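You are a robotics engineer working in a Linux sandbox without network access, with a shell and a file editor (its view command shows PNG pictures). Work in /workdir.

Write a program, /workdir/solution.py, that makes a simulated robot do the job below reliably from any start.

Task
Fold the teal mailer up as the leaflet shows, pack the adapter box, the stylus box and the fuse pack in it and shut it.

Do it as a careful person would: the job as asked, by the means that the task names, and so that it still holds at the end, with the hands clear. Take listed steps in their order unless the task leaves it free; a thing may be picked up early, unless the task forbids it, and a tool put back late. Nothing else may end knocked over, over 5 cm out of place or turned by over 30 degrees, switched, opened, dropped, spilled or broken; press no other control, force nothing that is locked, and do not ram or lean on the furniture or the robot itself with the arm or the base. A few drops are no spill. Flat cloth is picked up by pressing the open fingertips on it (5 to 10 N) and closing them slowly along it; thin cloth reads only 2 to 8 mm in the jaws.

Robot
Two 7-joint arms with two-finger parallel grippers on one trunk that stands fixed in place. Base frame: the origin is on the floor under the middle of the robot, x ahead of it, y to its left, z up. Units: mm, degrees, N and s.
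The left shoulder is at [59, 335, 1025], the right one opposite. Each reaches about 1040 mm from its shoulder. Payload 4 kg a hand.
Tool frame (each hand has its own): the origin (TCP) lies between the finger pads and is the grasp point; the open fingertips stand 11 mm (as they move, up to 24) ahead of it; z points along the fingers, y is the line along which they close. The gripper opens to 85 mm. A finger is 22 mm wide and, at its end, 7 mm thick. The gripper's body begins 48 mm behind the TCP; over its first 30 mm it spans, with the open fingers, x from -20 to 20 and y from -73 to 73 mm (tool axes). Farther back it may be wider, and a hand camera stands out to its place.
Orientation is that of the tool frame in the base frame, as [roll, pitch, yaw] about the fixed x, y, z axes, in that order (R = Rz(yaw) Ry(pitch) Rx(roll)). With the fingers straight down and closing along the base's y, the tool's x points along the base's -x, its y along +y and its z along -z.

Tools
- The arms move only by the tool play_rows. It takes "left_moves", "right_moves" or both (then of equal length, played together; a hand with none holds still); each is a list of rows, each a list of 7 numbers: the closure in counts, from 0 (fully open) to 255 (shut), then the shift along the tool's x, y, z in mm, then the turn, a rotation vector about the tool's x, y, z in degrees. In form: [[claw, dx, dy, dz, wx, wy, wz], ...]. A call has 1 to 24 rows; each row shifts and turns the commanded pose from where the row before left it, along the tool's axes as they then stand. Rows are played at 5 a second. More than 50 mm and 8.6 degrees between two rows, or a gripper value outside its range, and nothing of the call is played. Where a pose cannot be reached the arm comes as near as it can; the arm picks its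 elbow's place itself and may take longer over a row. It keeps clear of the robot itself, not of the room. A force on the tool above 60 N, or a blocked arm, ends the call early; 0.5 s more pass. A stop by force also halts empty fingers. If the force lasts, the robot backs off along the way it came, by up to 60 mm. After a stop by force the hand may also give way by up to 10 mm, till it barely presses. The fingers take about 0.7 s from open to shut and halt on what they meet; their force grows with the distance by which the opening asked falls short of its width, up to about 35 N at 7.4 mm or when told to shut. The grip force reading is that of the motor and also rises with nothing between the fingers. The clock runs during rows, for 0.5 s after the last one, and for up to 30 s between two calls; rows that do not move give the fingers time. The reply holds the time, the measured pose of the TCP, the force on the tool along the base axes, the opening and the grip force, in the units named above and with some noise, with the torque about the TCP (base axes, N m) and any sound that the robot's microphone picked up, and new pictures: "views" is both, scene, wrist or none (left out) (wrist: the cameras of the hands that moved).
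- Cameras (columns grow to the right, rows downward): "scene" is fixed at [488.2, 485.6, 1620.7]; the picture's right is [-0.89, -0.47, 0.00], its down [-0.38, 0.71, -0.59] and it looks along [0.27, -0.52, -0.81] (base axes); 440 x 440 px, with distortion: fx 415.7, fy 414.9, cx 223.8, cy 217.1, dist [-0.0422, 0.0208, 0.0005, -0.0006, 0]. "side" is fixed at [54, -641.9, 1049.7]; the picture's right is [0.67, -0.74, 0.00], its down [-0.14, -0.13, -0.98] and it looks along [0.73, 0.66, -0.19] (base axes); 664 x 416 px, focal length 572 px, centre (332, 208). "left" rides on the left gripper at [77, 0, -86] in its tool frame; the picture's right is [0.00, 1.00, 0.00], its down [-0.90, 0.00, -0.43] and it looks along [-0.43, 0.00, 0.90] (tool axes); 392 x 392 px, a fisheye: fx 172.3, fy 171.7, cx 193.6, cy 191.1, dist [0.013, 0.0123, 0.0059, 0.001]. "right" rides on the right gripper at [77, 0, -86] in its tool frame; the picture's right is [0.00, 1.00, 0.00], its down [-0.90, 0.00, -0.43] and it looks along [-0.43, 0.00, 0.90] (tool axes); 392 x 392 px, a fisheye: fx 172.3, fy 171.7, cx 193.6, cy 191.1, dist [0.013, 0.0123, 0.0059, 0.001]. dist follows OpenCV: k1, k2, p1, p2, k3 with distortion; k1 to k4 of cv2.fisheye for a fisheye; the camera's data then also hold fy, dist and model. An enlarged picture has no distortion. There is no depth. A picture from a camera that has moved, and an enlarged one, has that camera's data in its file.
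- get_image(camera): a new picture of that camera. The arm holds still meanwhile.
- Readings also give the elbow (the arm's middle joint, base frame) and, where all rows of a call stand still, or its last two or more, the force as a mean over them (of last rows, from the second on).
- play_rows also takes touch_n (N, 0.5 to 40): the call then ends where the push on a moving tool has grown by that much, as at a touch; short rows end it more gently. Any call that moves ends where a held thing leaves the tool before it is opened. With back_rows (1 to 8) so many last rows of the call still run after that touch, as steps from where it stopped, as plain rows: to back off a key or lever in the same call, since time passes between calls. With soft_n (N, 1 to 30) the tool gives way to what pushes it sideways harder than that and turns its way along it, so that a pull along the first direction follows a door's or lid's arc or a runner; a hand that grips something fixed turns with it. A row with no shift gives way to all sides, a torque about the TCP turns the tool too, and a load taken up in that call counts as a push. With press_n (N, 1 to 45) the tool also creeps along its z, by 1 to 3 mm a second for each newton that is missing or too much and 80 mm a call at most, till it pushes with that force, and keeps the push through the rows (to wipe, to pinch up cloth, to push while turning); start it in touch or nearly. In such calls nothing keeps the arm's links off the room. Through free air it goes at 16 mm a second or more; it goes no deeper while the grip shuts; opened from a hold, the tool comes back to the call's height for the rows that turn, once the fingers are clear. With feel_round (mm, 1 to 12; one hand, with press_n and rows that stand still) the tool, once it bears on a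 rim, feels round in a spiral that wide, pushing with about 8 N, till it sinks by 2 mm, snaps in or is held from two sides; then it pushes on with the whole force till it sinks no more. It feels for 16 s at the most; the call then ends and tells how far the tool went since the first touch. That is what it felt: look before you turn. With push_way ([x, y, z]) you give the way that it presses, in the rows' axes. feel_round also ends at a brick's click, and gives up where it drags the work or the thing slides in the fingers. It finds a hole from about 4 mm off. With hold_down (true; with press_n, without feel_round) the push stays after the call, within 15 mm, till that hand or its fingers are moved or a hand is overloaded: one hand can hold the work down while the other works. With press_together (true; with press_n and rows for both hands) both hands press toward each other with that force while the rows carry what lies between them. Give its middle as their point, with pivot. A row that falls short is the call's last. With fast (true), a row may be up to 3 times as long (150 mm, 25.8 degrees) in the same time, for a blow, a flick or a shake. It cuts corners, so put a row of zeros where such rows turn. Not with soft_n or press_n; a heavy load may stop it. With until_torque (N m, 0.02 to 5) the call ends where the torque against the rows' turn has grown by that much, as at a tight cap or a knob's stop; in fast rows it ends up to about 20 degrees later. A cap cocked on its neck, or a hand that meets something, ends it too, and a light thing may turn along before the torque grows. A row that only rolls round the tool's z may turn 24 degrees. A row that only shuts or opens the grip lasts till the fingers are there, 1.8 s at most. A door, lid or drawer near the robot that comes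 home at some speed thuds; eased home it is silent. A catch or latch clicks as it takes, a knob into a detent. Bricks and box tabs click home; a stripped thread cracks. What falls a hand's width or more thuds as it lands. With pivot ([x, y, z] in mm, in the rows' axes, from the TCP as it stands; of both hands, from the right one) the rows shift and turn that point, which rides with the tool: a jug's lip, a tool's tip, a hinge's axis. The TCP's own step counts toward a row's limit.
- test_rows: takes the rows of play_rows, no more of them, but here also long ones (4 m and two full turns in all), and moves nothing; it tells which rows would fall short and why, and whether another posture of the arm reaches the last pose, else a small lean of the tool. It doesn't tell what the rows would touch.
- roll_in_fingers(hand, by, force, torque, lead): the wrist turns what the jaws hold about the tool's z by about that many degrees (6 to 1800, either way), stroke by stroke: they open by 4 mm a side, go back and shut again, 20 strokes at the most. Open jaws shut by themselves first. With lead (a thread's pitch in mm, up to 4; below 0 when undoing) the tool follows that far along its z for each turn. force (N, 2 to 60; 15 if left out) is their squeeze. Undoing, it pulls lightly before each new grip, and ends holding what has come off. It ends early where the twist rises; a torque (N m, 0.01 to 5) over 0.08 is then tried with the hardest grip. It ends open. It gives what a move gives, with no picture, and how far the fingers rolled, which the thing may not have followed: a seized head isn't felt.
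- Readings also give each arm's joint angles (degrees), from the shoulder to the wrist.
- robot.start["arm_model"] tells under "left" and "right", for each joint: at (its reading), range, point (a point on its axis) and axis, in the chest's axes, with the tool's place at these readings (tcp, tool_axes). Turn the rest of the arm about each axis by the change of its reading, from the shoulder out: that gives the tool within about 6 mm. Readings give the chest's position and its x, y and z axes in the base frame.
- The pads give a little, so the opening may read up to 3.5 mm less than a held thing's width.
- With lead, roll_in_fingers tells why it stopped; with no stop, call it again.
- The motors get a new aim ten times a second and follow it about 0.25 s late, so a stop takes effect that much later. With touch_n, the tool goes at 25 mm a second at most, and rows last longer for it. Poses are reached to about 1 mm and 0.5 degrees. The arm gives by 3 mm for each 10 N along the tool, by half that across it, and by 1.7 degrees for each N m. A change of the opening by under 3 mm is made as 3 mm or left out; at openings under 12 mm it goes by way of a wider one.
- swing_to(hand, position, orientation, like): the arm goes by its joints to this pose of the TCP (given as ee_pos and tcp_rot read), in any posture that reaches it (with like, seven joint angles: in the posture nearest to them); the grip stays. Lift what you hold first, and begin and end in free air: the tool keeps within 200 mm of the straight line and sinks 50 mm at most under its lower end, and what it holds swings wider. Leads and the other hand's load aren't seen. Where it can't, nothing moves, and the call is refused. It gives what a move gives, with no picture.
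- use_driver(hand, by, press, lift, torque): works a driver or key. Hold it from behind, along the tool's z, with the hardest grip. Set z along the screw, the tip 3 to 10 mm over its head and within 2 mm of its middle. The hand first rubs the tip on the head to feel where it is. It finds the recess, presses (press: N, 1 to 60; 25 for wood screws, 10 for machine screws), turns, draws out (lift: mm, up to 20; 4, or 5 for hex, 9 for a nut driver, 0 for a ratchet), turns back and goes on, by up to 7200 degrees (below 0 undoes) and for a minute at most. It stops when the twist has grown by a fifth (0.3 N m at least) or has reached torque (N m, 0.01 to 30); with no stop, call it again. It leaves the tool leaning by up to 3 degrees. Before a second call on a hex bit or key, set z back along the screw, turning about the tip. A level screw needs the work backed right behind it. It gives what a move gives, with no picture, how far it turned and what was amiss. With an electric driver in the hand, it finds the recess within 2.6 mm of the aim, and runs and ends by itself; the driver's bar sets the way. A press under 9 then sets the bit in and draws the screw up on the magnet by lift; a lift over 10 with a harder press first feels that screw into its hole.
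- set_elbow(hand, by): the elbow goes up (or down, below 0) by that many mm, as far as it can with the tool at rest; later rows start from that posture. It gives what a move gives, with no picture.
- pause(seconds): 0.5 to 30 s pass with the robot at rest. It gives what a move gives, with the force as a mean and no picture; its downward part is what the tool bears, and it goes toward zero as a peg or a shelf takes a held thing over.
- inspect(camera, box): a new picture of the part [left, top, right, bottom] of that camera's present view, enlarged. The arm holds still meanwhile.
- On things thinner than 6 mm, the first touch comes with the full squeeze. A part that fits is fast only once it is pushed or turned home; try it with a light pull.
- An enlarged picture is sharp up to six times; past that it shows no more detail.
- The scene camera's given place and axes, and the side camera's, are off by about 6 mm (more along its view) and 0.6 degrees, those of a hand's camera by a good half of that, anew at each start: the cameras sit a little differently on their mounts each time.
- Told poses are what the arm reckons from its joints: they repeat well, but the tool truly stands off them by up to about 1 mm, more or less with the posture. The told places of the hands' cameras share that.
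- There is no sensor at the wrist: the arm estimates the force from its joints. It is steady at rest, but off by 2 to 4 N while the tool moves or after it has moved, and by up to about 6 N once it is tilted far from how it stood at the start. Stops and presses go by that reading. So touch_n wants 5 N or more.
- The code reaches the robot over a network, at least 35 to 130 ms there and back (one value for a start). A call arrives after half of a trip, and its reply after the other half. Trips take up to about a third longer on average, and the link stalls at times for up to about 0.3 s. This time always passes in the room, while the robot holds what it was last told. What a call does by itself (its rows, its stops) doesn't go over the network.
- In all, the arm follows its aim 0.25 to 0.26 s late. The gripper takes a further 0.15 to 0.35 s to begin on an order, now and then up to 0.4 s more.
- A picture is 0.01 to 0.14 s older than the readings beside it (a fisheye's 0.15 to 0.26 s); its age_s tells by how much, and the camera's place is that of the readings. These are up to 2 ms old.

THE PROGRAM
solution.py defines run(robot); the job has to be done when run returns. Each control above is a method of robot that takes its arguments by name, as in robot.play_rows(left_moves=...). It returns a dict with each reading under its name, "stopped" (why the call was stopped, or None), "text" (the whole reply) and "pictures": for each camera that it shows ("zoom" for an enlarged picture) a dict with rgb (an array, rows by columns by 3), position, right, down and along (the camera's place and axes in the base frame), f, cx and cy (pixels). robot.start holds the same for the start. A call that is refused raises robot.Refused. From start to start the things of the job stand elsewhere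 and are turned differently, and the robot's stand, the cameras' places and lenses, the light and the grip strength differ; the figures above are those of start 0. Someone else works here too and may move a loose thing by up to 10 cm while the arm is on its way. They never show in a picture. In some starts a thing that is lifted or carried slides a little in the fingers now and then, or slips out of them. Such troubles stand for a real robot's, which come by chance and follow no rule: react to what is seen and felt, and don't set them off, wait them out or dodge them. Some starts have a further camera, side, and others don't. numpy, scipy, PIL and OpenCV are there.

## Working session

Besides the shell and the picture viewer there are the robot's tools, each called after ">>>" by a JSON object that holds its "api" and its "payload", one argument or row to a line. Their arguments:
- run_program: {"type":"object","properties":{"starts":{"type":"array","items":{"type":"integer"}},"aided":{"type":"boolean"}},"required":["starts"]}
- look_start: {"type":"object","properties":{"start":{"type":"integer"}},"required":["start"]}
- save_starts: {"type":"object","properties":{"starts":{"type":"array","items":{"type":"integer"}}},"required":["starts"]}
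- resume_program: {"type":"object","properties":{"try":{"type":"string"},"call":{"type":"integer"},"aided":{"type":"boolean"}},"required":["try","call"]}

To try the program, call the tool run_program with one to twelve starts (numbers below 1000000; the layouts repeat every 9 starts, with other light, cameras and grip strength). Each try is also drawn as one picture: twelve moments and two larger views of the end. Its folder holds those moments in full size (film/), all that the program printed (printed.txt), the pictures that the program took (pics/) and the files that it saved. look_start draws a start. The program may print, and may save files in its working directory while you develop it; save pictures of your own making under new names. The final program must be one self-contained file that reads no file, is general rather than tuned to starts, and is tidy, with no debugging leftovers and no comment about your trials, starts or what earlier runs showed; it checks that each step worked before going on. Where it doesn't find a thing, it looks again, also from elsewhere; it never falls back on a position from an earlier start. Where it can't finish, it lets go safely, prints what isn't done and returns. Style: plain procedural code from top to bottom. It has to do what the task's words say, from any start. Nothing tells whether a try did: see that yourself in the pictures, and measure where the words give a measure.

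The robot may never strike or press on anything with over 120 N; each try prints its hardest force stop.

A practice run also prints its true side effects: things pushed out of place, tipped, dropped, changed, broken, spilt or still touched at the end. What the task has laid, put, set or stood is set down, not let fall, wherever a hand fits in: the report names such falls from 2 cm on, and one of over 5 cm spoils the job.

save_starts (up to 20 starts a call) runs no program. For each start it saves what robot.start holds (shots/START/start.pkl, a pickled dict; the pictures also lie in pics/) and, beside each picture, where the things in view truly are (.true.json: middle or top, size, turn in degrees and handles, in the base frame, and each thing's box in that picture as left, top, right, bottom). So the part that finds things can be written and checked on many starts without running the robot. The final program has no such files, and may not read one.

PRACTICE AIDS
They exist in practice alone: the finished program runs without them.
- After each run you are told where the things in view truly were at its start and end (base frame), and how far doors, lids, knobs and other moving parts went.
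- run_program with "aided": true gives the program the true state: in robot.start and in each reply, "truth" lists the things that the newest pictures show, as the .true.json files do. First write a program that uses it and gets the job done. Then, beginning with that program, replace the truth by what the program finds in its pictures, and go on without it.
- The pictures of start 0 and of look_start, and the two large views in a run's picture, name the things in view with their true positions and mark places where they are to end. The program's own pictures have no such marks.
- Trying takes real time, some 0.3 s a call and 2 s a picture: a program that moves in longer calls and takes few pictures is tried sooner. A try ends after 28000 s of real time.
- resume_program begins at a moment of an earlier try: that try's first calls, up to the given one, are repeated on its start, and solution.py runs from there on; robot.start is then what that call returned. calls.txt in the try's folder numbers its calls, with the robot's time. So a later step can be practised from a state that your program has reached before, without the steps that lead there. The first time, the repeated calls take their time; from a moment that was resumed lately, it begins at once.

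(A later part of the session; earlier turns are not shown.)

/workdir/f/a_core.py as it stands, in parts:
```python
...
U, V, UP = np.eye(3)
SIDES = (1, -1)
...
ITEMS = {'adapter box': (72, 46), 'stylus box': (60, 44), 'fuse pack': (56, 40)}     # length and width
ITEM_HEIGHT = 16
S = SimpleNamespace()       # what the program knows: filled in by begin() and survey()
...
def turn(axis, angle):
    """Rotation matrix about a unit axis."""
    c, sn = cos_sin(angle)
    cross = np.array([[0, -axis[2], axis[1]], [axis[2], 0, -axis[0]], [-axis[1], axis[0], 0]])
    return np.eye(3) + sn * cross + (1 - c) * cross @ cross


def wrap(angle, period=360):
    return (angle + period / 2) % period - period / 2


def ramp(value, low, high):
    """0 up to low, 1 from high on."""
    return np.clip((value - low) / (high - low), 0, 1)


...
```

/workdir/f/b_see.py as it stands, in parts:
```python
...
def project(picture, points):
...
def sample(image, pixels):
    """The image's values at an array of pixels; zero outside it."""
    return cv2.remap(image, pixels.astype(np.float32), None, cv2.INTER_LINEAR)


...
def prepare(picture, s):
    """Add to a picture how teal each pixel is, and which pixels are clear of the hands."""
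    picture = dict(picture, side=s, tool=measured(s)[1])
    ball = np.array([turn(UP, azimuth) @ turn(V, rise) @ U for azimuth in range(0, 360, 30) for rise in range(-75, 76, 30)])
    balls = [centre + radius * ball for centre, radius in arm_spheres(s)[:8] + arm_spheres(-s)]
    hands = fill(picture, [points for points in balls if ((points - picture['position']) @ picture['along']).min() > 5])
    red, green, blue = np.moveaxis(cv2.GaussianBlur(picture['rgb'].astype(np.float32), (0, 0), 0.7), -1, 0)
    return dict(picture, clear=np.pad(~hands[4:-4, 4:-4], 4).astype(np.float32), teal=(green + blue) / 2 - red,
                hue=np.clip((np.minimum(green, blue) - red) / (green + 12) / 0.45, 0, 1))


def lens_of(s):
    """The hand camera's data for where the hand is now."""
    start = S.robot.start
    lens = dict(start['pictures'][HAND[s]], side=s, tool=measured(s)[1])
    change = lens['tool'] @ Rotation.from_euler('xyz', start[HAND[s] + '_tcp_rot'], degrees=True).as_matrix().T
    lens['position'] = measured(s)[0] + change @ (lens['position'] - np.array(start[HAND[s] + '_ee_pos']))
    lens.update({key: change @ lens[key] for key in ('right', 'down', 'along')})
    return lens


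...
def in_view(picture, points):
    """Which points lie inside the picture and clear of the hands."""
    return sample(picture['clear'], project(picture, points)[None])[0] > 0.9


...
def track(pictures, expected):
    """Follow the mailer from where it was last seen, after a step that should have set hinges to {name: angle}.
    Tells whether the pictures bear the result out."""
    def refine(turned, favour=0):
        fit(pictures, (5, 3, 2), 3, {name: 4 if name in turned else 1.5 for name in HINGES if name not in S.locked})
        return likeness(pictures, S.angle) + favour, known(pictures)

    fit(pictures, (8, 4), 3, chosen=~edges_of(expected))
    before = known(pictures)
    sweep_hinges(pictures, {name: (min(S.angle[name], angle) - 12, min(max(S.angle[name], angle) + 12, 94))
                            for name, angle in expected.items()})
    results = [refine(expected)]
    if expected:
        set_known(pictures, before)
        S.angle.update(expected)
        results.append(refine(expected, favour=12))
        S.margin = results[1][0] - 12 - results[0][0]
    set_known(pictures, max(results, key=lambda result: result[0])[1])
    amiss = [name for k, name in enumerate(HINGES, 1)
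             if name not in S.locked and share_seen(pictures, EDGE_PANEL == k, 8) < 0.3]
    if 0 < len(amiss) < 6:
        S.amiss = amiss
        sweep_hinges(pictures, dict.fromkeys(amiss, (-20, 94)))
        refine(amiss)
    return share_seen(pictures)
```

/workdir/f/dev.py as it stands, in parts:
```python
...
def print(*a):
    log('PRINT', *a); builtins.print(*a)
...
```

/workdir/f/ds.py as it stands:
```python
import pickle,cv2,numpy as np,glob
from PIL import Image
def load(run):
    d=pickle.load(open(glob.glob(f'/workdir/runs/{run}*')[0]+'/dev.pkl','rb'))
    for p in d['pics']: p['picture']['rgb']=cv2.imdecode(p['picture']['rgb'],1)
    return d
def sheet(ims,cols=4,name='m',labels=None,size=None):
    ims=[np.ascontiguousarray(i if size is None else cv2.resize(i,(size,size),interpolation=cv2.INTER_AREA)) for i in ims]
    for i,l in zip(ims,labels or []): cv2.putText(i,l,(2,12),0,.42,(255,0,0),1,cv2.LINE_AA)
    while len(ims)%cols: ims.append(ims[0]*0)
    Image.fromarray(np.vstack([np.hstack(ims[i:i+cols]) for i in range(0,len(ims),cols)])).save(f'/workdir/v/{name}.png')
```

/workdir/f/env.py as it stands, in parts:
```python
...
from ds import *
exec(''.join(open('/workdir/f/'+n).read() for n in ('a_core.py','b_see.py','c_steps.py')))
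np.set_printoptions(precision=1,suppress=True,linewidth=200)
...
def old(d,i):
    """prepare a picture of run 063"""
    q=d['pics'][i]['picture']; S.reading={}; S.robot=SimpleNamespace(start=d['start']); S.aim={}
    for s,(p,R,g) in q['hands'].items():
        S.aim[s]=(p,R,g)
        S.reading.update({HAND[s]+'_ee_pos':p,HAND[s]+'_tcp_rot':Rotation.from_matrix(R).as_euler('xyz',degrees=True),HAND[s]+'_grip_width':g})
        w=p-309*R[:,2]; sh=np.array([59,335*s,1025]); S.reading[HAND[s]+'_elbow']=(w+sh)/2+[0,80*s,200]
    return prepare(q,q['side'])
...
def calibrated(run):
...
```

View /workdir/v/m.png

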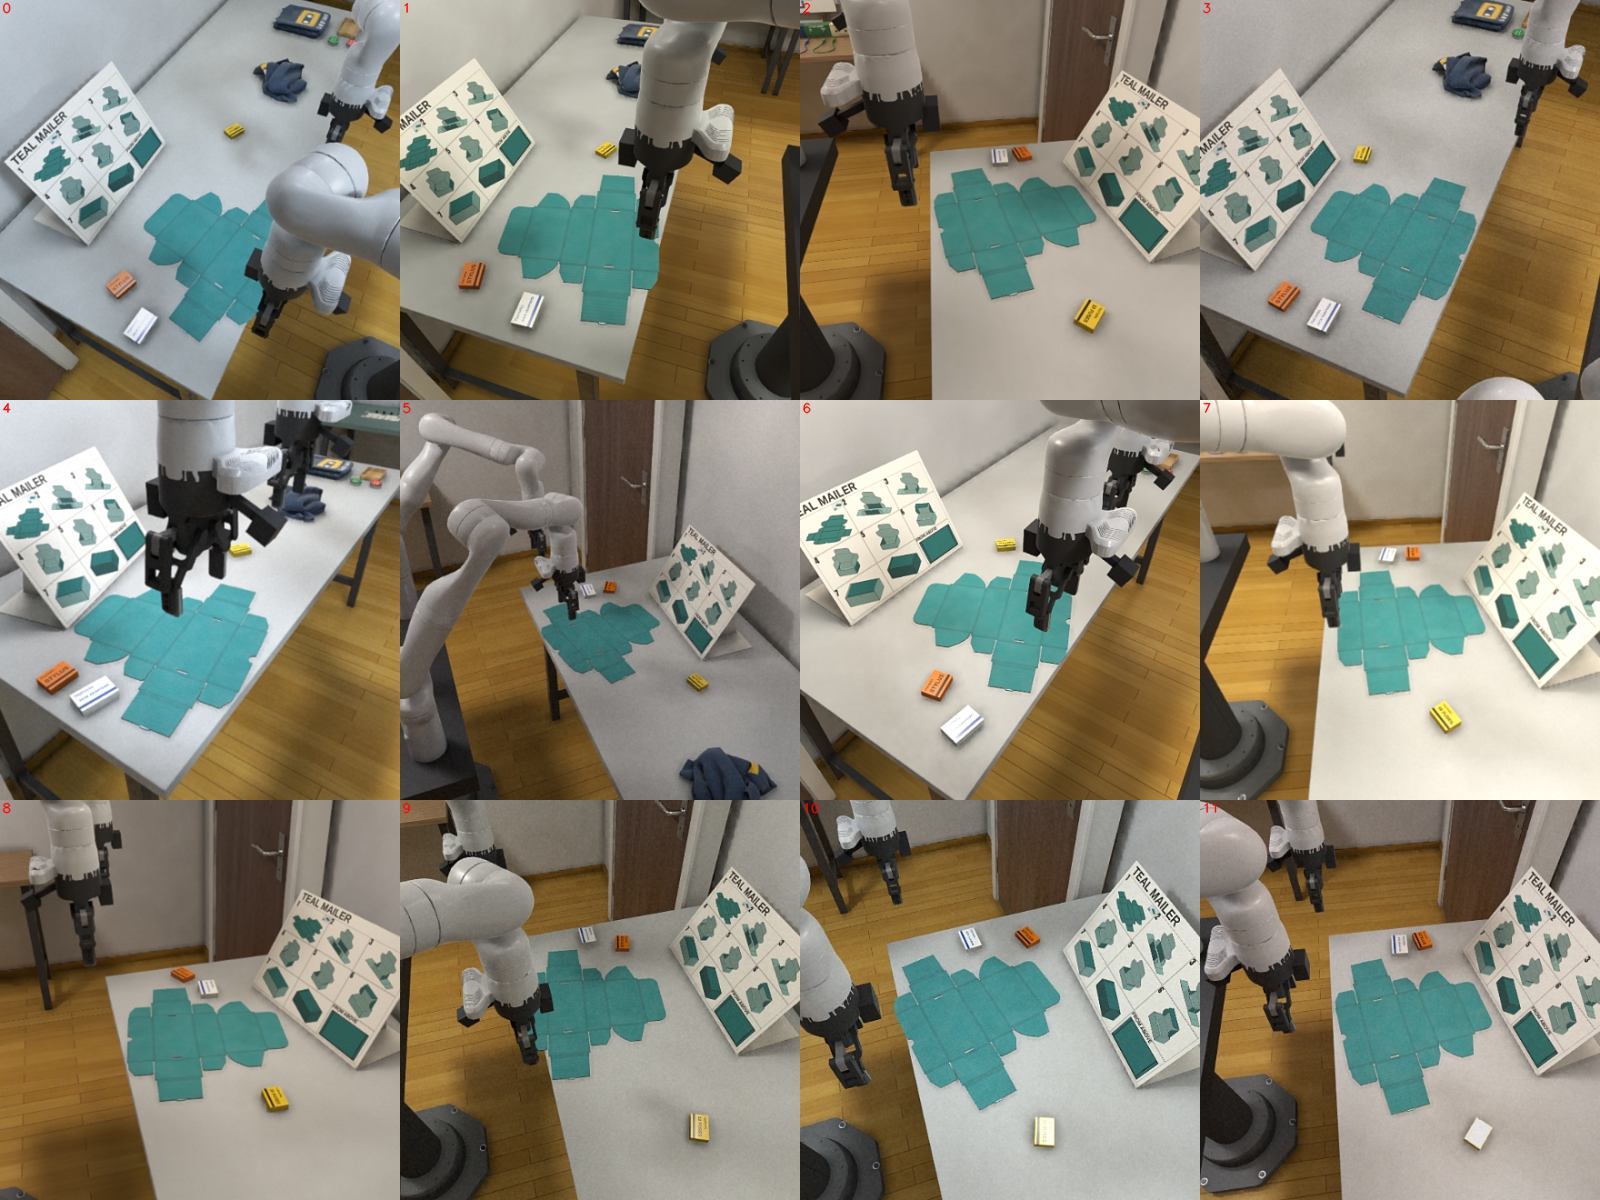

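```bash
cd /workdir/f; python3 - <<'E'
s=open('b_see.py').read()
s=s.replace("favour=12","favour=20").replace("        S.margin = results[1][0] - 12 - results[0][0]\n","").replace("        S.amiss = amiss\n","")
a=s.index("    red, green, blue = np.moveaxis(cv2.GaussianBlur"); b=s.index('def lens_of')
s=s[:a]+'''    smooth = cv2.GaussianBlur(picture['rgb'].astype(np.float32), (0, 0), 0.7)
    red, green, blue = np.moveaxis(smooth, -1, 0)
    return dict(picture, clear=np.pad(~hands[4:-4, 4:-4], 4).astype(np.float32), smooth=smooth,
                teal=(green + blue) / 2 - red, hue=ramp((np.minimum(green, blue) - red) / (green + 12), 0, 0.45))


'''+s[b:]
s+='''

# ---------------------------------------------------------------- the table and the items

def balanced(picture):
    """Red, green and blue of a picture, scaled so that the pale table top is about 1 in each."""
    colours = picture['smooth'].reshape(-1, 3)
    pale = colours.min(1) - np.ptp(colours, axis=1)
    table = np.median(colours[pale >= np.percentile(pale, 85)], axis=0)
    return np.moveaxis(picture['smooth'] / table, -1, 0)


def table_colour(picture):
    colours = balanced(picture)
    return ramp(colours.min(0) / (colours.max(0) + 0.01), 0.6, 0.85) * ramp(colours.min(0), 0.3, 0.5)


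def item_colour(picture, name):
    """How much each pixel has the orange of the stylus box, the yellow of the fuse pack or the adapter box's blue."""
    red, green, blue = balanced(picture) + 0.03
    if name == 'stylus box':
        return ramp((red - green) / red, 0.3, 0.42) * ramp((green - blue) / green, 0.15, 0.4)
    if name == 'fuse pack':
        return ramp((green - blue) / green, 0.2, 0.5) * ramp((green - red) / red, -0.3, -0.2)
    return ramp((blue - green) / blue, 0.1, 0.3)


def grid(xs, ys, height):
    return np.stack(np.broadcast_arrays(np.asarray(xs)[:, None], ys, height), -1)


def find_table_edge(pictures):
    """The line between the robot and the mailer across which the table's colour begins."""
    best = 0, None, None
    for yaw in np.arange(-15, 15.1, 0.5):
        points = S.origin + grid(np.arange(-320, -20), np.arange(-330, 331, 10), 0) @ turn(UP, yaw).T
        top = [sample(table_colour(picture), project(picture, points)) for picture in pictures]
        rise = sum(np.mean(seen[4:] - seen[:-4], axis=1) for seen in top) / len(pictures)
        best = max(best, (rise.max(), points[rise.argmax() + 2, 33], yaw), key=lambda entry: entry[0])
    _, S.edge, S.edge_yaw = best
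    return best[0] > 0.12


def is_bare(picture, shape, own):
    """Whether a rectangle (centre, size, yaw) shows plain table top, apart from the item whose outline is `own`."""
    centre, (length, width), yaw = shape
    points = centre + grid(np.linspace(-0.5, 0.5, 24) * length, np.linspace(-0.5, 0.5, 24) * width, 0) @ turn(UP, yaw).T
    others = (np.abs((points - own[0]) @ turn(UP, own[2]))[..., :2] > np.add(own[1], 30) / 2).any(-1)
    return sample(table_colour(picture), project(picture, points))[others].min() > 0.4


def likely_places(picture, name):
    """Up to three places within reach where a patch of an item's colour stands out, the plainest first."""
    points = grid(np.arange(400, 1000, 4), np.arange(-560, 561, 4), S.origin[2])
    colour = sample(item_colour(picture, name) * picture['clear'], project(picture, points + ITEM_HEIGHT * UP))
    patch = cv2.GaussianBlur(colour, (0, 0), 3) - 1.5 * cv2.GaussianBlur(colour, (0, 0), 9)
    peaks = (patch == cv2.dilate(patch, np.ones((15, 15)))) & (patch > 0.01)
    return points[peaks][np.argsort(-patch[peaks])][:3]


def fit_item(picture, name, centre, reach, yaws):
    """Near `centre`, find the place and yaw at which an item's top face best matches the picture, by the contrast along
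    its four sides and its printed stripe.  Gives the mean contrast, the place and the yaw."""
    length, width = ITEMS[name]
    along = np.linspace(-0.42, 0.42, 8)
    lines = [(np.c_[along * length, np.full(8, side * width)], (0, way))
             for side, way in ((0.5, 1), (-0.5, 1), (0.27, 1), (0.38, -1))]
    lines += [(np.c_[np.full(8, side * length), along * width], (1, 0)) for side in (0.5, -0.5)]
    pixel = np.linalg.norm(centre - picture['position']) / picture['f']
    for spacing in (3, 1.2, 0.4):
        apart = max(pixel, 0.7 * spacing)
        probes = np.array([[points + sign * apart * np.array(way) for points, way in lines] for sign in (-1, 1)])
        probes = np.c_[probes.reshape(-1, 2), np.full(96, ITEM_HEIGHT)]
        steps = np.arange(-reach, reach + 0.1, spacing)
        places = centre + grid(steps, steps, 0).reshape(-1, 3)
        scores = []
        for yaw in yaws:
            colours = sample(picture['smooth'], project(picture, places[:, None] + probes @ turn(UP, yaw).T))
            first, second = np.moveaxis(colours.reshape(-1, 2, 6, 2, 4, 3).mean(4), 1, 0)
            contrast = np.abs(first - second).max(-1)
            contrast[:, 2:4] = np.maximum(first - second, 0).max(-1)[:, 2:4]
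            scores.append(np.log1p(contrast / (0.05 * np.maximum(first, second).max(-1) + 3)).mean((1, 2)))
        turned, placed = np.unravel_index(np.argmax(scores), np.shape(scores))
        centre, yaw, reach = places[placed], yaws[turned], spacing
        yaws = yaw + spacing * np.linspace(-1.5, 1.5, 9)
    return np.max(scores), centre, yaw


def colour_share(picture, name, centre, yaw):
    """How much of an item's coloured part shows its colour."""
    length, width = ITEMS[name]
    across = np.linspace(0.3, 0.35, 3) if name == 'adapter box' else np.linspace(-0.42, 0.2, 8)
    points = centre + grid(np.linspace(-0.42, 0.42, 12) * length, across * width, ITEM_HEIGHT) @ turn(UP, yaw).T
    return sample(item_colour(picture, name), project(picture, points)).mean()
'''
open('b_see.py','w').write(s)
E
cat > /tmp/t6.py <<'E'
exec(open('/workdir/f/env.py').read())
for run in sys.argv[1:]:
    d=calibrated(run); t=time.time()
    pics=[old(d,i) for i in (8,9)]; print(run,find_table_edge(pics),S.edge,S.edge_yaw,round(time.time()-t,1))
    for i,p in enumerate(d['pics']):
        fish=p['picture'].get('model'); hover=p['stack'][0]=='look_at_item'
        if not(fish or hover): continue
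        pic=old(d,i); line=f"{i} {'H' if hover else 'F'}{pic['side']:+d} "
        for name in ITEMS:
            tr=p['truth'][name]; c=np.array(tr['centre'],float)-[0,0,8]
            if hover:
                if np.linalg.norm(c[:2]-p['picture']['hands'][pic['side']][0][:2])>40: continue
                t=time.time(); sc,ce,ya=fit_item(pic,name,np.r_[c[:2]+[6,-7],S.origin[2]],24,np.arange(0,360,6))
                line+=f"{name[:4]} {sc:.2f} {(ce-c)[:2]} {wrap(ya-tr['yaw'],180):.1f} col {colour_share(pic,name,ce,ya):.2f} {time.time()-t:.1f}s"
            else:
                L=likely_places(pic,name); e=[np.linalg.norm((q-c)[:2]) for q in L]
                line+=f"| {name[:4]} {'vis' if in_view(pic,c[None]+[0,0,16])[0] else '---'} {np.round(e).astype(int)} "
        print(line)
E
python3 /tmp/t6.py 063_start4 063_start6 063_start0
```

```text
063_start4 True [479.3  43.6 739.5] -0.5 7.2
0 F+1 | adap vis [ 14 733 728] | styl vis [4] | fuse vis [ 17 764 306] 
2 F-1 | adap vis [14] | styl vis [2] | fuse vis [  8 672 622] 
4 F+1 | adap vis [ 15 707 738] | styl vis [2] | fuse vis [  8 318 715] 
6 F-1 | adap vis [15] | styl vis [ 20 401] | fuse vis [350  11 570] 
8 F+1 | adap vis [14] | styl --- [] | fuse vis [ 12 604 763] 
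9 F-1 | adap vis [15] | styl vis [  8 460 348] | fuse vis [341 265 411] 
12 F+1 | adap vis [14] | styl --- [] | fuse vis [ 12 598 767] 
13 H+1 adap 1.68 [-0.2 -0.4] 0.1 col 1.00 0.4s
14 F-1 | adap vis [15] | styl vis [  8 460 330] | fuse vis [341 265 783] 
44 H+1 adap 1.63 [2.  1.4] -0.2 col 0.76 0.4s
48 F-1 | adap vis [18] | styl vis [  8 367 465] | fuse --- [278 352  25] 
49 F+1 | adap vis [24] | styl --- [26] | fuse vis [ 14 602 776] 
50 H+1 styl 1.64 [3.6 0. ] -0.4 col 0.84 0.4s
53 F-1 | adap vis [18] | styl vis [  9 283] | fuse --- [278 350  25] 
54 F+1 | adap vis [19] | styl vis [3] | fuse vis [ 12 597 776] 
55 H+1 styl 1.69 [ 4.  -1.2] -0.6 col 0.21 0.3s
58 F-1 | adap vis [21] | styl vis [7] | fuse --- [278 352 410] 
59 F+1 | adap vis [20] | styl vis [3] | fuse vis [ 14 776 597] 
60 H+1 styl 1.88 [ 2.8 -1.2] -0.4 col 1.00 0.3s
64 F-1 | adap vis [18] | styl vis [  2 559] | fuse --- [278 350  25] 
65 F+1 | adap vis [14] | styl vis [16] | fuse vis [ 14 780 597] 
66 H-1 fuse 1.75 [-5.4  0. ] -0.9 col 0.42 0.4s
70 F-1 | adap vis [13] | styl vis [2] | fuse vis [  2 384 217] 
71 F+1 | adap vis [20] | styl vis [16] | fuse vis [ 15 403 185] 
063_start6 True [ 479.7 -120.7  739.5] 0.0 7.8
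0 F+1 | adap vis [ 14 659 503] | styl vis [23] | fuse vis [ 19 384 776] 
2 F-1 | adap vis [15] | styl vis [5] | fuse vis [  8 678 661] 
4 F+1 | adap vis [ 11 699 817] | styl vis [] | fuse vis [  8 394 770] 
6 F-1 | adap vis [16] | styl vis [  5 362] | fuse vis [  7 413 632] 
8 F+1 | adap vis [14] | styl vis [3] | fuse vis [ 10 661 469] 
9 F-1 | adap vis [14] | styl vis [  5 373 282] | fuse --- [426 372 375] 
16 F+1 | adap vis [14] | styl vis [11] | fuse vis [ 10 708 537] 
17 H+1 adap 1.86 [1. 0.] -0.3 col 1.00 0.4s
18 F-1 | adap vis [19] | styl vis [  1 384] | fuse --- [394 763 371] 
45 H+1 adap 1.94 [3.2 1.4] -0.4 col 1.00 0.4s
49 F-1 | adap vis [16] | styl vis [ 11 381 315] | fuse --- [391 429 371] 
50 F+1 | adap vis [18] | styl vis [12] | fuse vis [ 10 704 537] 
51 H+1 styl 1.45 [1.4 3.2] -0.4 col 0.02 0.4s
55 F-1 | adap vis [15] | styl vis [  5 623 596] | fuse --- [389 430 371] 
56 F+1 | adap vis [24] | styl vis [19] | fuse vis [ 10 704 537] 
57 H-1 fuse 1.94 [-1.   0.2] -0.4 col 1.00 0.3s
60 F-1 | adap vis [13] | styl vis [  6 623 590] | fuse vis [  5 204 186] 
61 F+1 | adap vis [22] | styl vis [19] | fuse vis [  7 587 391] 
62 H-1 fuse 1.98 [-3.2 -0.4] -0.1 col 1.00 0.4s
66 F-1 | adap vis [18] | styl vis [  5 627 591] | fuse vis [  1 406 257] 
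67 F+1 | adap vis [24] | styl vis [23] | fuse vis [383  22 202] 
063_start0 True [527.4  55.7 739.5] 0.0 9.4
0 F+1 | adap vis [20] | styl vis [4] | fuse vis [ 26 762 804] 
2 F-1 | adap vis [35] | styl vis [7] | fuse vis [  8 678 419] 
4 F+1 | adap vis [15] | styl vis [4] | fuse vis [ 17 421 600] 
6 F-1 | adap vis [20] | styl vis [ 13 470] | fuse vis [  6 310 398] 
8 F+1 | adap --- [] | styl vis [8] | fuse vis [ 14 763 901] 
9 F-1 | adap vis [18] | styl vis [ 10 522 399] | fuse --- [354 394 347] 
38 H+1 adap 1.91 [1.4 3. ] 0.2 col 1.00 0.4s
42 F-1 | adap vis [14] | styl vis [ 10 525 420] | fuse --- [359 379 346] 
43 F+1 | adap vis [25] | styl --- [16] | fuse vis [ 14 752 814] 
44 H+1 styl 1.84 [0.6 0.4] 0.1 col 0.99 0.3s
47 F-1 | adap vis [14] | styl vis [ 11 353 282] | fuse --- [359 387 346] 
48 F+1 | adap vis [22] | styl vis [2] | fuse vis [ 14 752 810] 
49 H+1 styl 1.84 [1.4 1.8] 0.1 col 0.25 0.4s
53 F-1 | adap vis [13] | styl vis [  5 594 553] | fuse --- [359 379 346] 
54 F+1 | adap vis [28] | styl vis [16] | fuse vis [ 14 752 814] 
55 H-1 fuse 1.82 [-1.  -1.6] 0.3 col 1.00 0.3s
58 F-1 | adap vis [13] | styl vis [  5 588 554] | fuse vis [  4 252 110] 
59 F+1 | adap vis [25] | styl vis [16] | fuse vis [  8 628 502] 
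60 H-1 fuse 1.86 [-3.2 -1.6] -0.3 col 1.00 0.4s
64 F-1 | adap vis [15] | styl vis [  7 599 556] | fuse vis [  1 448 215] 
65 F+1 | adap vis [21] | styl vis [17] | fuse vis [ 17 417 296] 
```

```bash
cd /workdir/f; cat > /tmp/t7.py <<'E'
exec(open('/workdir/f/env.py').read())
ims=[]
for run in sys.argv[1:]:
    d=calibrated(run); print(run,{s:S.mount[s][:6]*[1,1,1,10,10,10] for s in SIDES})
    M=dict(S.mount)
    for i,p in enumerate(d['pics']):
        if p['stack'][0]!='look_at_item': continue
        pic=old(d,i)
        for name in ITEMS:
            tr=p['truth'][name]; c=np.array(tr['centre'],float)-[0,0,8]
            if np.linalg.norm(c[:2]-p['picture']['hands'][pic['side']][0][:2])>40: continue
            S.mount={s:np.zeros(7) for s in SIDES}
            sc0,ce0,ya=fit_item(pic,name,np.r_[c[:2]+[6,-7],S.origin[2]],24,np.arange(0,360,6))
            S.mount=dict(M)
            sc,ce,ya=fit_item(pic,name,np.r_[c[:2]+[6,-7],S.origin[2]],24,np.arange(0,360,6))
            print(i,pic['side'],name[:4],f'{sc:.2f}','base',(ce-c)[:2],'tool',((ce-c)*[1,1,0]@pic['tool'])[:2],'uncal',((ce0-c)*[1,1,0]@pic['tool'])[:2],'az',round(np.degrees(np.arctan2(pic['tool'][1,0],pic['tool'][0,0]))))
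            L,W=ITEMS[name]; o=ce+np.array([[L/2,W/2,16],[L/2,-W/2,16],[-L/2,-W/2,16],[-L/2,W/2,16]])@turn(UP,ya).T
            px=project(pic,o); im=cv2.resize(pic['rgb'],None,fx=2,fy=2,interpolation=cv2.INTER_CUBIC)
            for q in px: cv2.circle(im,tuple(np.round((q*2+.5)*16).astype(int)),40,(255,0,0),-1,cv2.LINE_AA,4)
            m=np.clip((px.mean(0)*2).astype(int)-170,0,784-340); ims.append(im[m[1]:m[1]+340,m[0]:m[0]+340])
sheet(ims[:12],4)
E
python3 /tmp/t7.py 063_start4 063_start6 063_start0
```

```text
063_start4 {1: array([ 1.1, -0.2, -1.4, -1.1, -2.3,  2.2]), -1: array([ 4.7, -1. , -1.9, -3.9, -2. , -0.8])}
13 1 adap 1.68 base [-0.2 -0.4] tool [0.4 0.1] uncal [0.5 0.5] az -105
44 1 adap 1.63 base [2.  1.4] tool [1.  2.2] uncal [1.4 2.3] az 100
50 1 styl 1.64 base [3.6 0. ] tool [-3.6  0.3] uncal [-3.6  0.5] az 176
55 1 styl 1.69 base [ 4.  -1.2] tool [-1.3  4. ] uncal [-0.9  4. ] az 91
60 1 styl 1.88 base [ 2.8 -1.2] tool [1.3 2.8] uncal [1.6 3. ] az 42
66 -1 fuse 1.75 base [-5.4  0. ] tool [3.  4.5] uncal [-0.4  4.1] az -124
063_start6 {1: array([ 0.3, -0.8, -7.2,  0.3, -2.1,  0.9]), -1: array([ 1.6, -1.4,  2.5, -0.7, -1.2,  1.9])}
17 1 adap 1.86 base [1. 0.] tool [-0.2 -1. ] uncal [ 1.1 -0.8] az -101
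45 1 adap 1.94 base [3.2 1.4] tool [1.4 3.2] uncal [6.8 5. ] az 90
51 1 styl 1.45 base [1.4 3.2] tool [2.8 2. ] uncal [8.4 3.6] az 102
57 -1 fuse 1.94 base [-1.   0.2] tool [-0.8  0.6] uncal [-3.  2.] az -48
62 -1 fuse 1.98 base [-3.2 -0.4] tool [0.4 3.2] uncal [-1.7  4.6] az -91
063_start0 {1: array([-1.4,  1.7,  3.4,  1.2,  0.6,  1.7]), -1: array([-0.1,  3.1,  4.6, -3.6,  1. ,  4. ])}
38 1 adap 1.91 base [1.4 3. ] tool [3.1 1.2] uncal [ 3. -0.] az 86
44 1 styl 1.84 base [0.6 0.4] tool [ 0.4 -0.6] uncal [-0.3 -1.8] az -17
49 1 styl 1.84 base [1.4 1.8] tool [1.8 1.4] uncal [1.8 0.2] az 91
55 -1 fuse 1.82 base [-1.  -1.6] tool [-0.2  1.9] uncal [-2.6 -2. ] az -25
60 -1 fuse 1.86 base [-3.2 -1.6] tool [1.5 3.2] uncal [-0.6 -0.2] az -89
```

View /workdir/v/m.png

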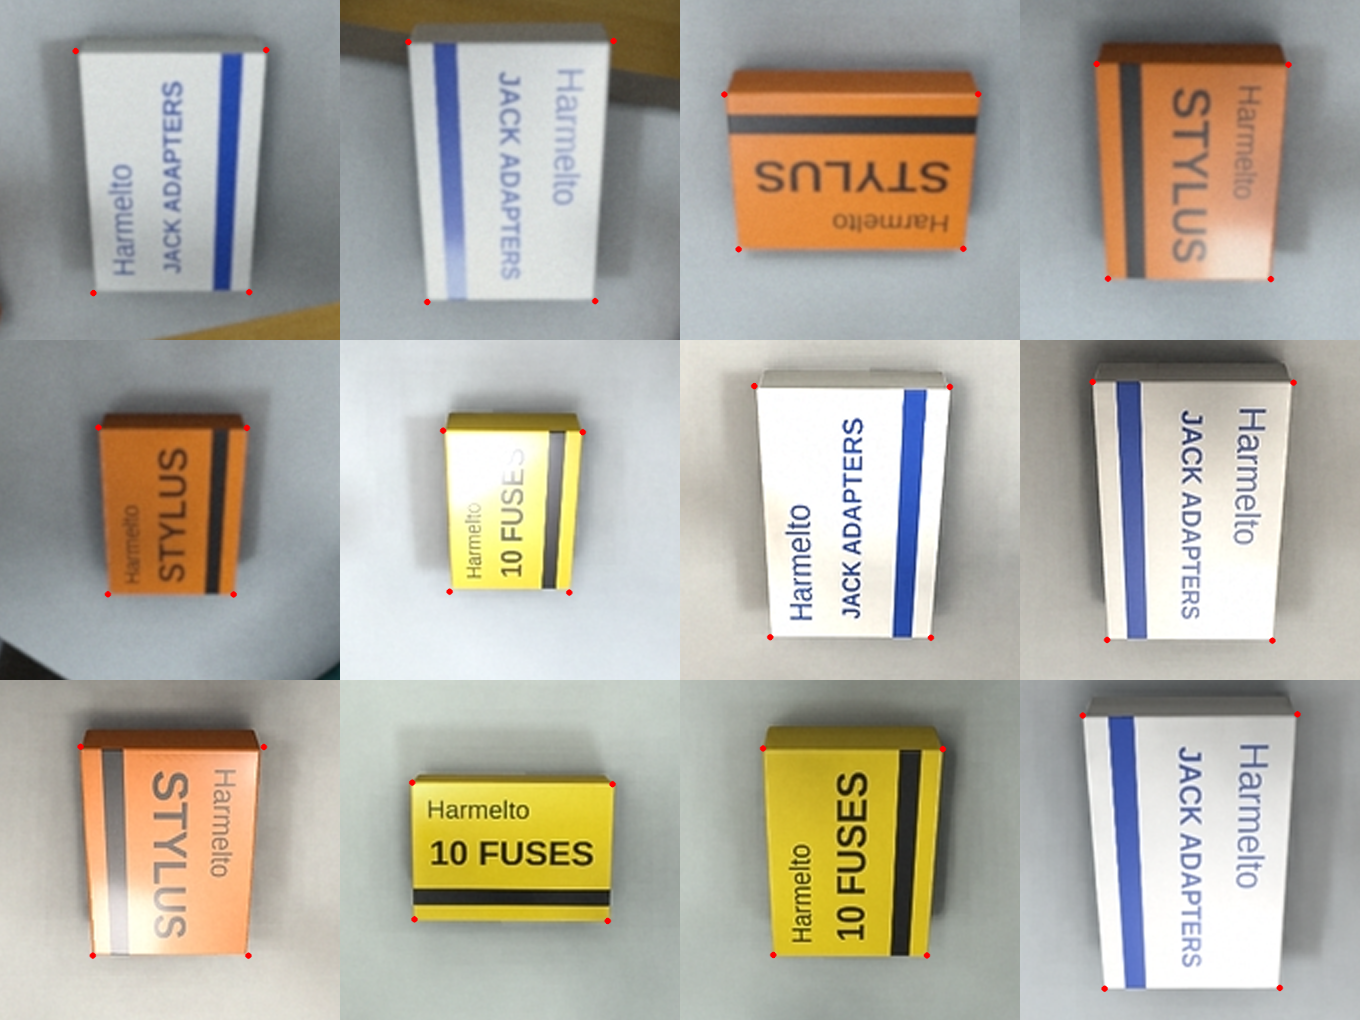

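```bash
cd /workdir/f; wc -l *.py; cat a_core.py
```

```text
  328 a_core.py
  462 b_see.py
   16 build.py
  723 c_steps.py
  115 dev.py
   66 dry.py
   11 ds.py
   43 env.py
 1764 total
"""Fold the teal mailer, pack the adapter box, the stylus box and the fuse pack in it and shut it.

Lengths are in mm and angles in degrees.  A side is +1 (left) or -1 (right).  The mailer's frame has its origin on the
table under the middle of the bottom, with u from the front wall to the back wall, v to the left and z up.
A pose is (TCP position, tool axes, opening) in the base frame.

One hand holds the mailer down while the other folds.  Card springs back, so every fold is taken well past square and
kept there for a moment.  After each step a model of the hinged card is fitted to the hand cameras' pictures, and a
step that has not worked is done again.
"""
import re
from types import SimpleNamespace

import cv2
import numpy as np
from scipy.optimize import least_squares
from scipy.spatial.transform import Rotation

U, V, UP = np.eye(3)
SIDES = (1, -1)
HAND = {1: 'left', -1: 'right'}
FREE = 285                  # height of the TCP over the table at which a hand is clear of the raised lid
ARM_LENGTH = 735            # shoulder to wrist, stretched
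HAND_LENGTH = 309           # wrist to TCP
TRIES = 4
ITEMS = {'adapter box': (72, 46), 'stylus box': (60, 44), 'fuse pack': (56, 40)}     # length and width
ITEM_HEIGHT = 16

S = SimpleNamespace()       # what the program knows: filled in by begin() and survey()


class Blocked(Exception):
    """A move was stopped, or cannot be made."""


class Unfinished(Exception):
    """A step did not work, however often it was tried."""


# ---------------------------------------------------------------- geometry

def unit(vector):
    return np.asarray(vector, float) / np.linalg.norm(vector)


def cos_sin(angle):
    return np.cos(np.radians(angle)), np.sin(np.radians(angle))


def turn(axis, angle):
    """Rotation matrix about a unit axis."""
    c, sn = cos_sin(angle)
    cross = np.array([[0, -axis[2], axis[1]], [axis[2], 0, -axis[0]], [-axis[1], axis[0], 0]])
    return np.eye(3) + sn * cross + (1 - c) * cross @ cross


def wrap(angle, period=360):
    return (angle + period / 2) % period - period / 2


def ramp(value, low, high):
    """0 up to low, 1 from high on."""
    return np.clip((value - low) / (high - low), 0, 1)


def to_base(points):
    return S.origin + np.asarray(points, float) @ turn(UP, S.yaw).T


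def to_mailer(points):
    return (np.asarray(points, float) - S.origin) @ turn(UP, S.yaw)


def tip_ahead(gap):
    """How far the fingertips stand ahead of the TCP at this opening."""
    return 11 + (np.sqrt(57.15 ** 2 - (gap / 2 - 4.9) ** 2) - 43) * 0.957


def aim(azimuth, lean):
    """Tool z and x for fingers that lean from straight down toward an azimuth, with the camera on the upper side."""
    level = np.array([*cos_sin(azimuth), 0])
    c, sn = cos_sin(lean)
    return level * sn - UP * c, level * c + UP * sn


def tool_pose(tip, z, x, gap, finger=None, corner=None, opening=None):
    """Pose from the place of the fingertips, all given in the mailer's frame.

    `tip` lies midway between the tips, or on the pad of the finger toward `finger`, and on the pads' corner toward
    `corner` if that is given.  `opening` is what the gripper is asked for where that differs from the gap it will have.
    """
    z = unit(z)
    x = unit(x - z * (x @ z))
    y = np.cross(z, x)
    point = np.asarray(tip, float) - z * tip_ahead(gap)
    if finger is not None:
        point = point - y * np.sign(y @ finger) * gap / 2
    if corner is not None:
        point = point - x * np.sign(x @ corner) * 11
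    return to_base(point), turn(UP, S.yaw) @ np.column_stack([x, y, z]), gap if opening is None else opening


def shifted(pose, up=0, back=0, left=0, opening=None):
    """The pose raised, drawn back along the fingers and moved along v."""
    position, axes, asked = pose
    position = position + up * UP - back * axes[:, 2] + left * turn(UP, S.yaw) @ V
    return position, axes, asked if opening is None else opening


def turn_between(first, second):
    """Rotation vector from one pose to another, in the first one's axes."""
    return Rotation.from_matrix(first[1].T @ second[1]).as_rotvec()


def steps_between(first, second, mm, deg):
    angle = np.degrees(np.linalg.norm(turn_between(first, second)))
    return max(1, int(np.ceil(max(np.linalg.norm(second[0] - first[0]) / mm, angle / deg) - 1e-6)))


def between(first, second, share):
    axes = first[1] @ Rotation.from_rotvec(turn_between(first, second) * share).as_matrix()
    return first[0] + (second[0] - first[0]) * share, axes, second[2]


# ---------------------------------------------------------------- the arms

def begin(robot):
    vars(S).clear()
    S.robot, S.reading, S.heard = robot, dict(robot.start), []
    S.aim = {s: measured(s, S.reading[HAND[s] + '_grip_width']) for s in SIDES}
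    S.watching, S.hold, S.carried, S.packed = set(), None, None, []


def call(control, **arguments):
    reply = getattr(S.robot, control)(**arguments)
    S.reading.update(reply)
    if 'heard' in reply:
        S.heard.append(reply['heard'])
    return reply


def measured(s, opening=None):
    axes = Rotation.from_euler('xyz', S.reading[HAND[s] + '_tcp_rot'], degrees=True).as_matrix()
    return np.array(S.reading[HAND[s] + '_ee_pos'], float), axes, S.aim[s][2] if opening is None else opening


def force(s):
    return np.array(S.reading[HAND[s] + '_ft_force'], float)


def gap_of(s):
    return S.reading[HAND[s] + '_grip_width']


def kinematics(s, joints):
    """TCP position, tool axes, and a point on each joint's axis with its direction."""
    model = S.robot.start['arm_model'][HAND[s]]
    rotation, shift = np.eye(3), np.array(S.robot.start['chest position'], float)
    points, axes = [], []
    for point, axis, zero, angle in zip(np.array(model['point']), np.array(model['axis']), model['at'], joints):
        points.append(rotation @ point + shift)
        axes.append(rotation @ axis)
        step = turn(unit(axis), angle - zero)
        shift = shift + rotation @ (point - step @ point)
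        rotation = rotation @ step
    return rotation @ model['tcp'] + shift, rotation @ np.array(model['tool_axes']).T, np.array(points), np.array(axes)


def follow(s, joints, pose, rounds, elbow=None):
    """Least joint motion toward a pose, with the third joint at `elbow` if given.  Also gives the error left."""
    joints = np.array(joints, float)
    for _ in range(rounds):
        position, tool, points, axes = kinematics(s, joints)
        error = np.r_[(pose[0] - position) / 300, Rotation.from_matrix(pose[1] @ tool.T).as_rotvec()]
        jacobian = np.vstack([np.cross(axes, position - points).T / 300, axes.T])
        if elbow is not None:
            jacobian = np.vstack([jacobian, 0.3 * np.eye(7)[2]])
            error = np.r_[error, 0.3 * np.radians(elbow - joints[2])]
        step = jacobian.T @ np.linalg.solve(jacobian @ jacobian.T + 1e-4 * np.eye(len(error)), error)
        joints += np.degrees(step * min(1, 0.5 / (np.abs(step).max() + 1e-9)))
    return joints, np.linalg.norm(error[:6])


def shoulder_to_wrist(s, pose):
    shoulder = np.add(S.robot.start['chest position'], S.robot.start['arm_model'][HAND[s]]['point'][1])
    return pose[0] - HAND_LENGTH * pose[1][:, 2] - shoulder


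def postures(s, way):
    """Postures at the first pose of a way as (room left to the joints along it, joint angles), the best first."""
    if max(np.linalg.norm(shoulder_to_wrist(s, pose)) for pose in way) > ARM_LENGTH - 8:
        return []
    low, high = np.array(S.robot.start['arm_model'][HAND[s]]['range']).T
    wrist = shoulder_to_wrist(s, way[0])
    heading = -s * np.degrees(np.arctan2(wrist[1], wrist[0]))
    path = []
    for first, second in zip(way, way[1:]):
        count = steps_between(first, second, 60, 12)
        path += [between(first, second, (k + 1) / count) for k in range(count)]
    found = []
    for elbow in (-35, -65, -10, 20):
        solved, error = follow(s, [heading - 15, 45, elbow, 85, 0, 50, 0], way[0], 25, elbow)
        for start in (wrap(solved), wrap(solved + [0, 0, 0, 0, 180, -2 * solved[5], 180])) if error < 0.01 else ():
            joints, room = start, min((start - low).min(), (high - start).min())
            for pose in path:
                if room > -10:
                    joints = follow(s, joints, pose, 2)[0]
                    room = min(room, (joints - low).min(), (high - joints).min())
            found.append((min(room, 25) - 0.05 * abs(elbow + 35) - 2 * (start[5] < 0), room, start))
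    return [(room, joints) for _, room, joints in sorted(found, key=lambda entry: -entry[0])]


def split(goals, mm, deg):
    """Cut a list of {side: pose} into steps of at most mm and deg, from where the hands are aimed now."""
    legs, at = [], S.aim
    for goal in goals:
        count = max(steps_between(at[s], goal[s], mm, deg) for s in goal)
        legs += [{s: between(at[s], goal[s], (k + 1) / count) for s in goal} for k in range(count)]
        at = goal
    return legs


def row(first, second):
    claw = np.clip(255 - 3 * second[2], 0, 255)
    return np.r_[claw, (second[0] - first[0]) @ first[1], np.degrees(turn_between(first, second))].tolist()


def play(goals, mm=45, deg=8, **options):
    """Move through a list of {side: pose}.  With touch_n, tells whether the move ended at a touch."""
    legs = split(goals, mm, deg)
    sides = list(legs[0])
    S.watching -= set(sides)
    while legs:
        batch = [S.aim] + legs[:24]
        moves = {HAND[s] + '_moves': [row(a[s], b[s]) for a, b in zip(batch, batch[1:])] for s in sides}
        reply = call('play_rows', **moves, **options)
        trouble = reply['stopped'] or next((key for key in reply if 'out of reach' in key), None)
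        if not trouble:
            S.aim.update(batch[-1])
            legs = legs[24:]
            continue
        number = re.search(r'row (\d+)', trouble)
        done = int(number[1]) - 1 if number else len(batch) - 2
        S.aim.update({s: measured(s, legs[done][s][2]) for s in sides})
        if 'held thing left' in trouble and not S.carried:      # also told when fingers come off the card
            legs = split(legs[done:], 48, 8.4)
        elif 'touch_n' in options and reply['stopped'] and 'held thing left' not in trouble:
            return True
        else:
            raise Blocked(trouble)
    return False


def move(s, way, **options):
    return play([{s: pose} for pose in way], **options)


def dwell(seconds):
    call('pause', seconds=seconds)


def swing(s, way):
    """Swing to the first pose of a way, in the posture that suits the rest of it best."""
    S.watching.discard(s)
    position, axes, _ = way[0]
    orientation = Rotation.from_matrix(axes).as_euler('xyz', degrees=True)
    for room, joints in postures(s, way):
        if room < -3:
            continue
        try:
            reply = call('swing_to', hand=HAND[s], position=position.tolist(), orientation=orientation.tolist(),
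                         like=joints.tolist())
        except S.robot.Refused:
            continue
        if reply['stopped']:
            S.aim[s] = measured(s)
            raise Blocked(reply['stopped'])
        S.aim[s] = position, axes, S.aim[s][2]
        return
    raise Blocked(f'the {HAND[s]} arm finds no way to {position.round()}')


def overhead(s, pose):
    """A pose in free air over the given one, drawn toward the shoulder where the arm's reach asks for it."""
    position = np.r_[pose[0][:2], max(pose[0][2], S.origin[2] + FREE)]
    while np.linalg.norm(shoulder_to_wrist(s, (position, pose[1]))) > ARM_LENGTH - 45 and position[0] > 400:
        position[0] -= 10
    return position, pose[1], pose[2]


def round_trip(s, way):
    return [overhead(s, way[0]), *way, overhead(s, way[-1])]


def rise(s):
    if S.aim[s][0][2] < S.origin[2] + FREE - 5:
        top = overhead(s, S.aim[s])
        move(s, [shifted(S.aim[s], up=min(60, top[0][2] - S.aim[s][0][2])), top])


def enter(s, way):
    """Bring a hand over the start of a way, ready to follow it."""
    rise(s)
    swing(s, round_trip(s, way))


def watch_pose(s):
    z, x = aim(-90 * s - S.yaw, 30)
    return overhead(s, tool_pose(to_mailer(S.origin + [-10, 185 * s, FREE - 5]), z, x, 85))


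def watch(s):
    """Bring a hand to the place beside and over the mailer from which its camera looks on."""
    if s not in S.watching:
        rise(s)
        swing(s, [watch_pose(s)])
        if S.aim[s][2] < 85:
            move(s, [watch_pose(s)])
        S.watching.add(s)


def back_off(s):
    """Get a stopped hand free: loosen its grip and draw it back along its fingers."""
    pose = measured(s, min(85, gap_of(s) + 14) if gap_of(s) > 1.5 else 0)
    if pose[0][2] < S.origin[2] + FREE - 20:
        move(s, [shifted(pose, back=3)] * 4 + [shifted(pose, back=80)])
```

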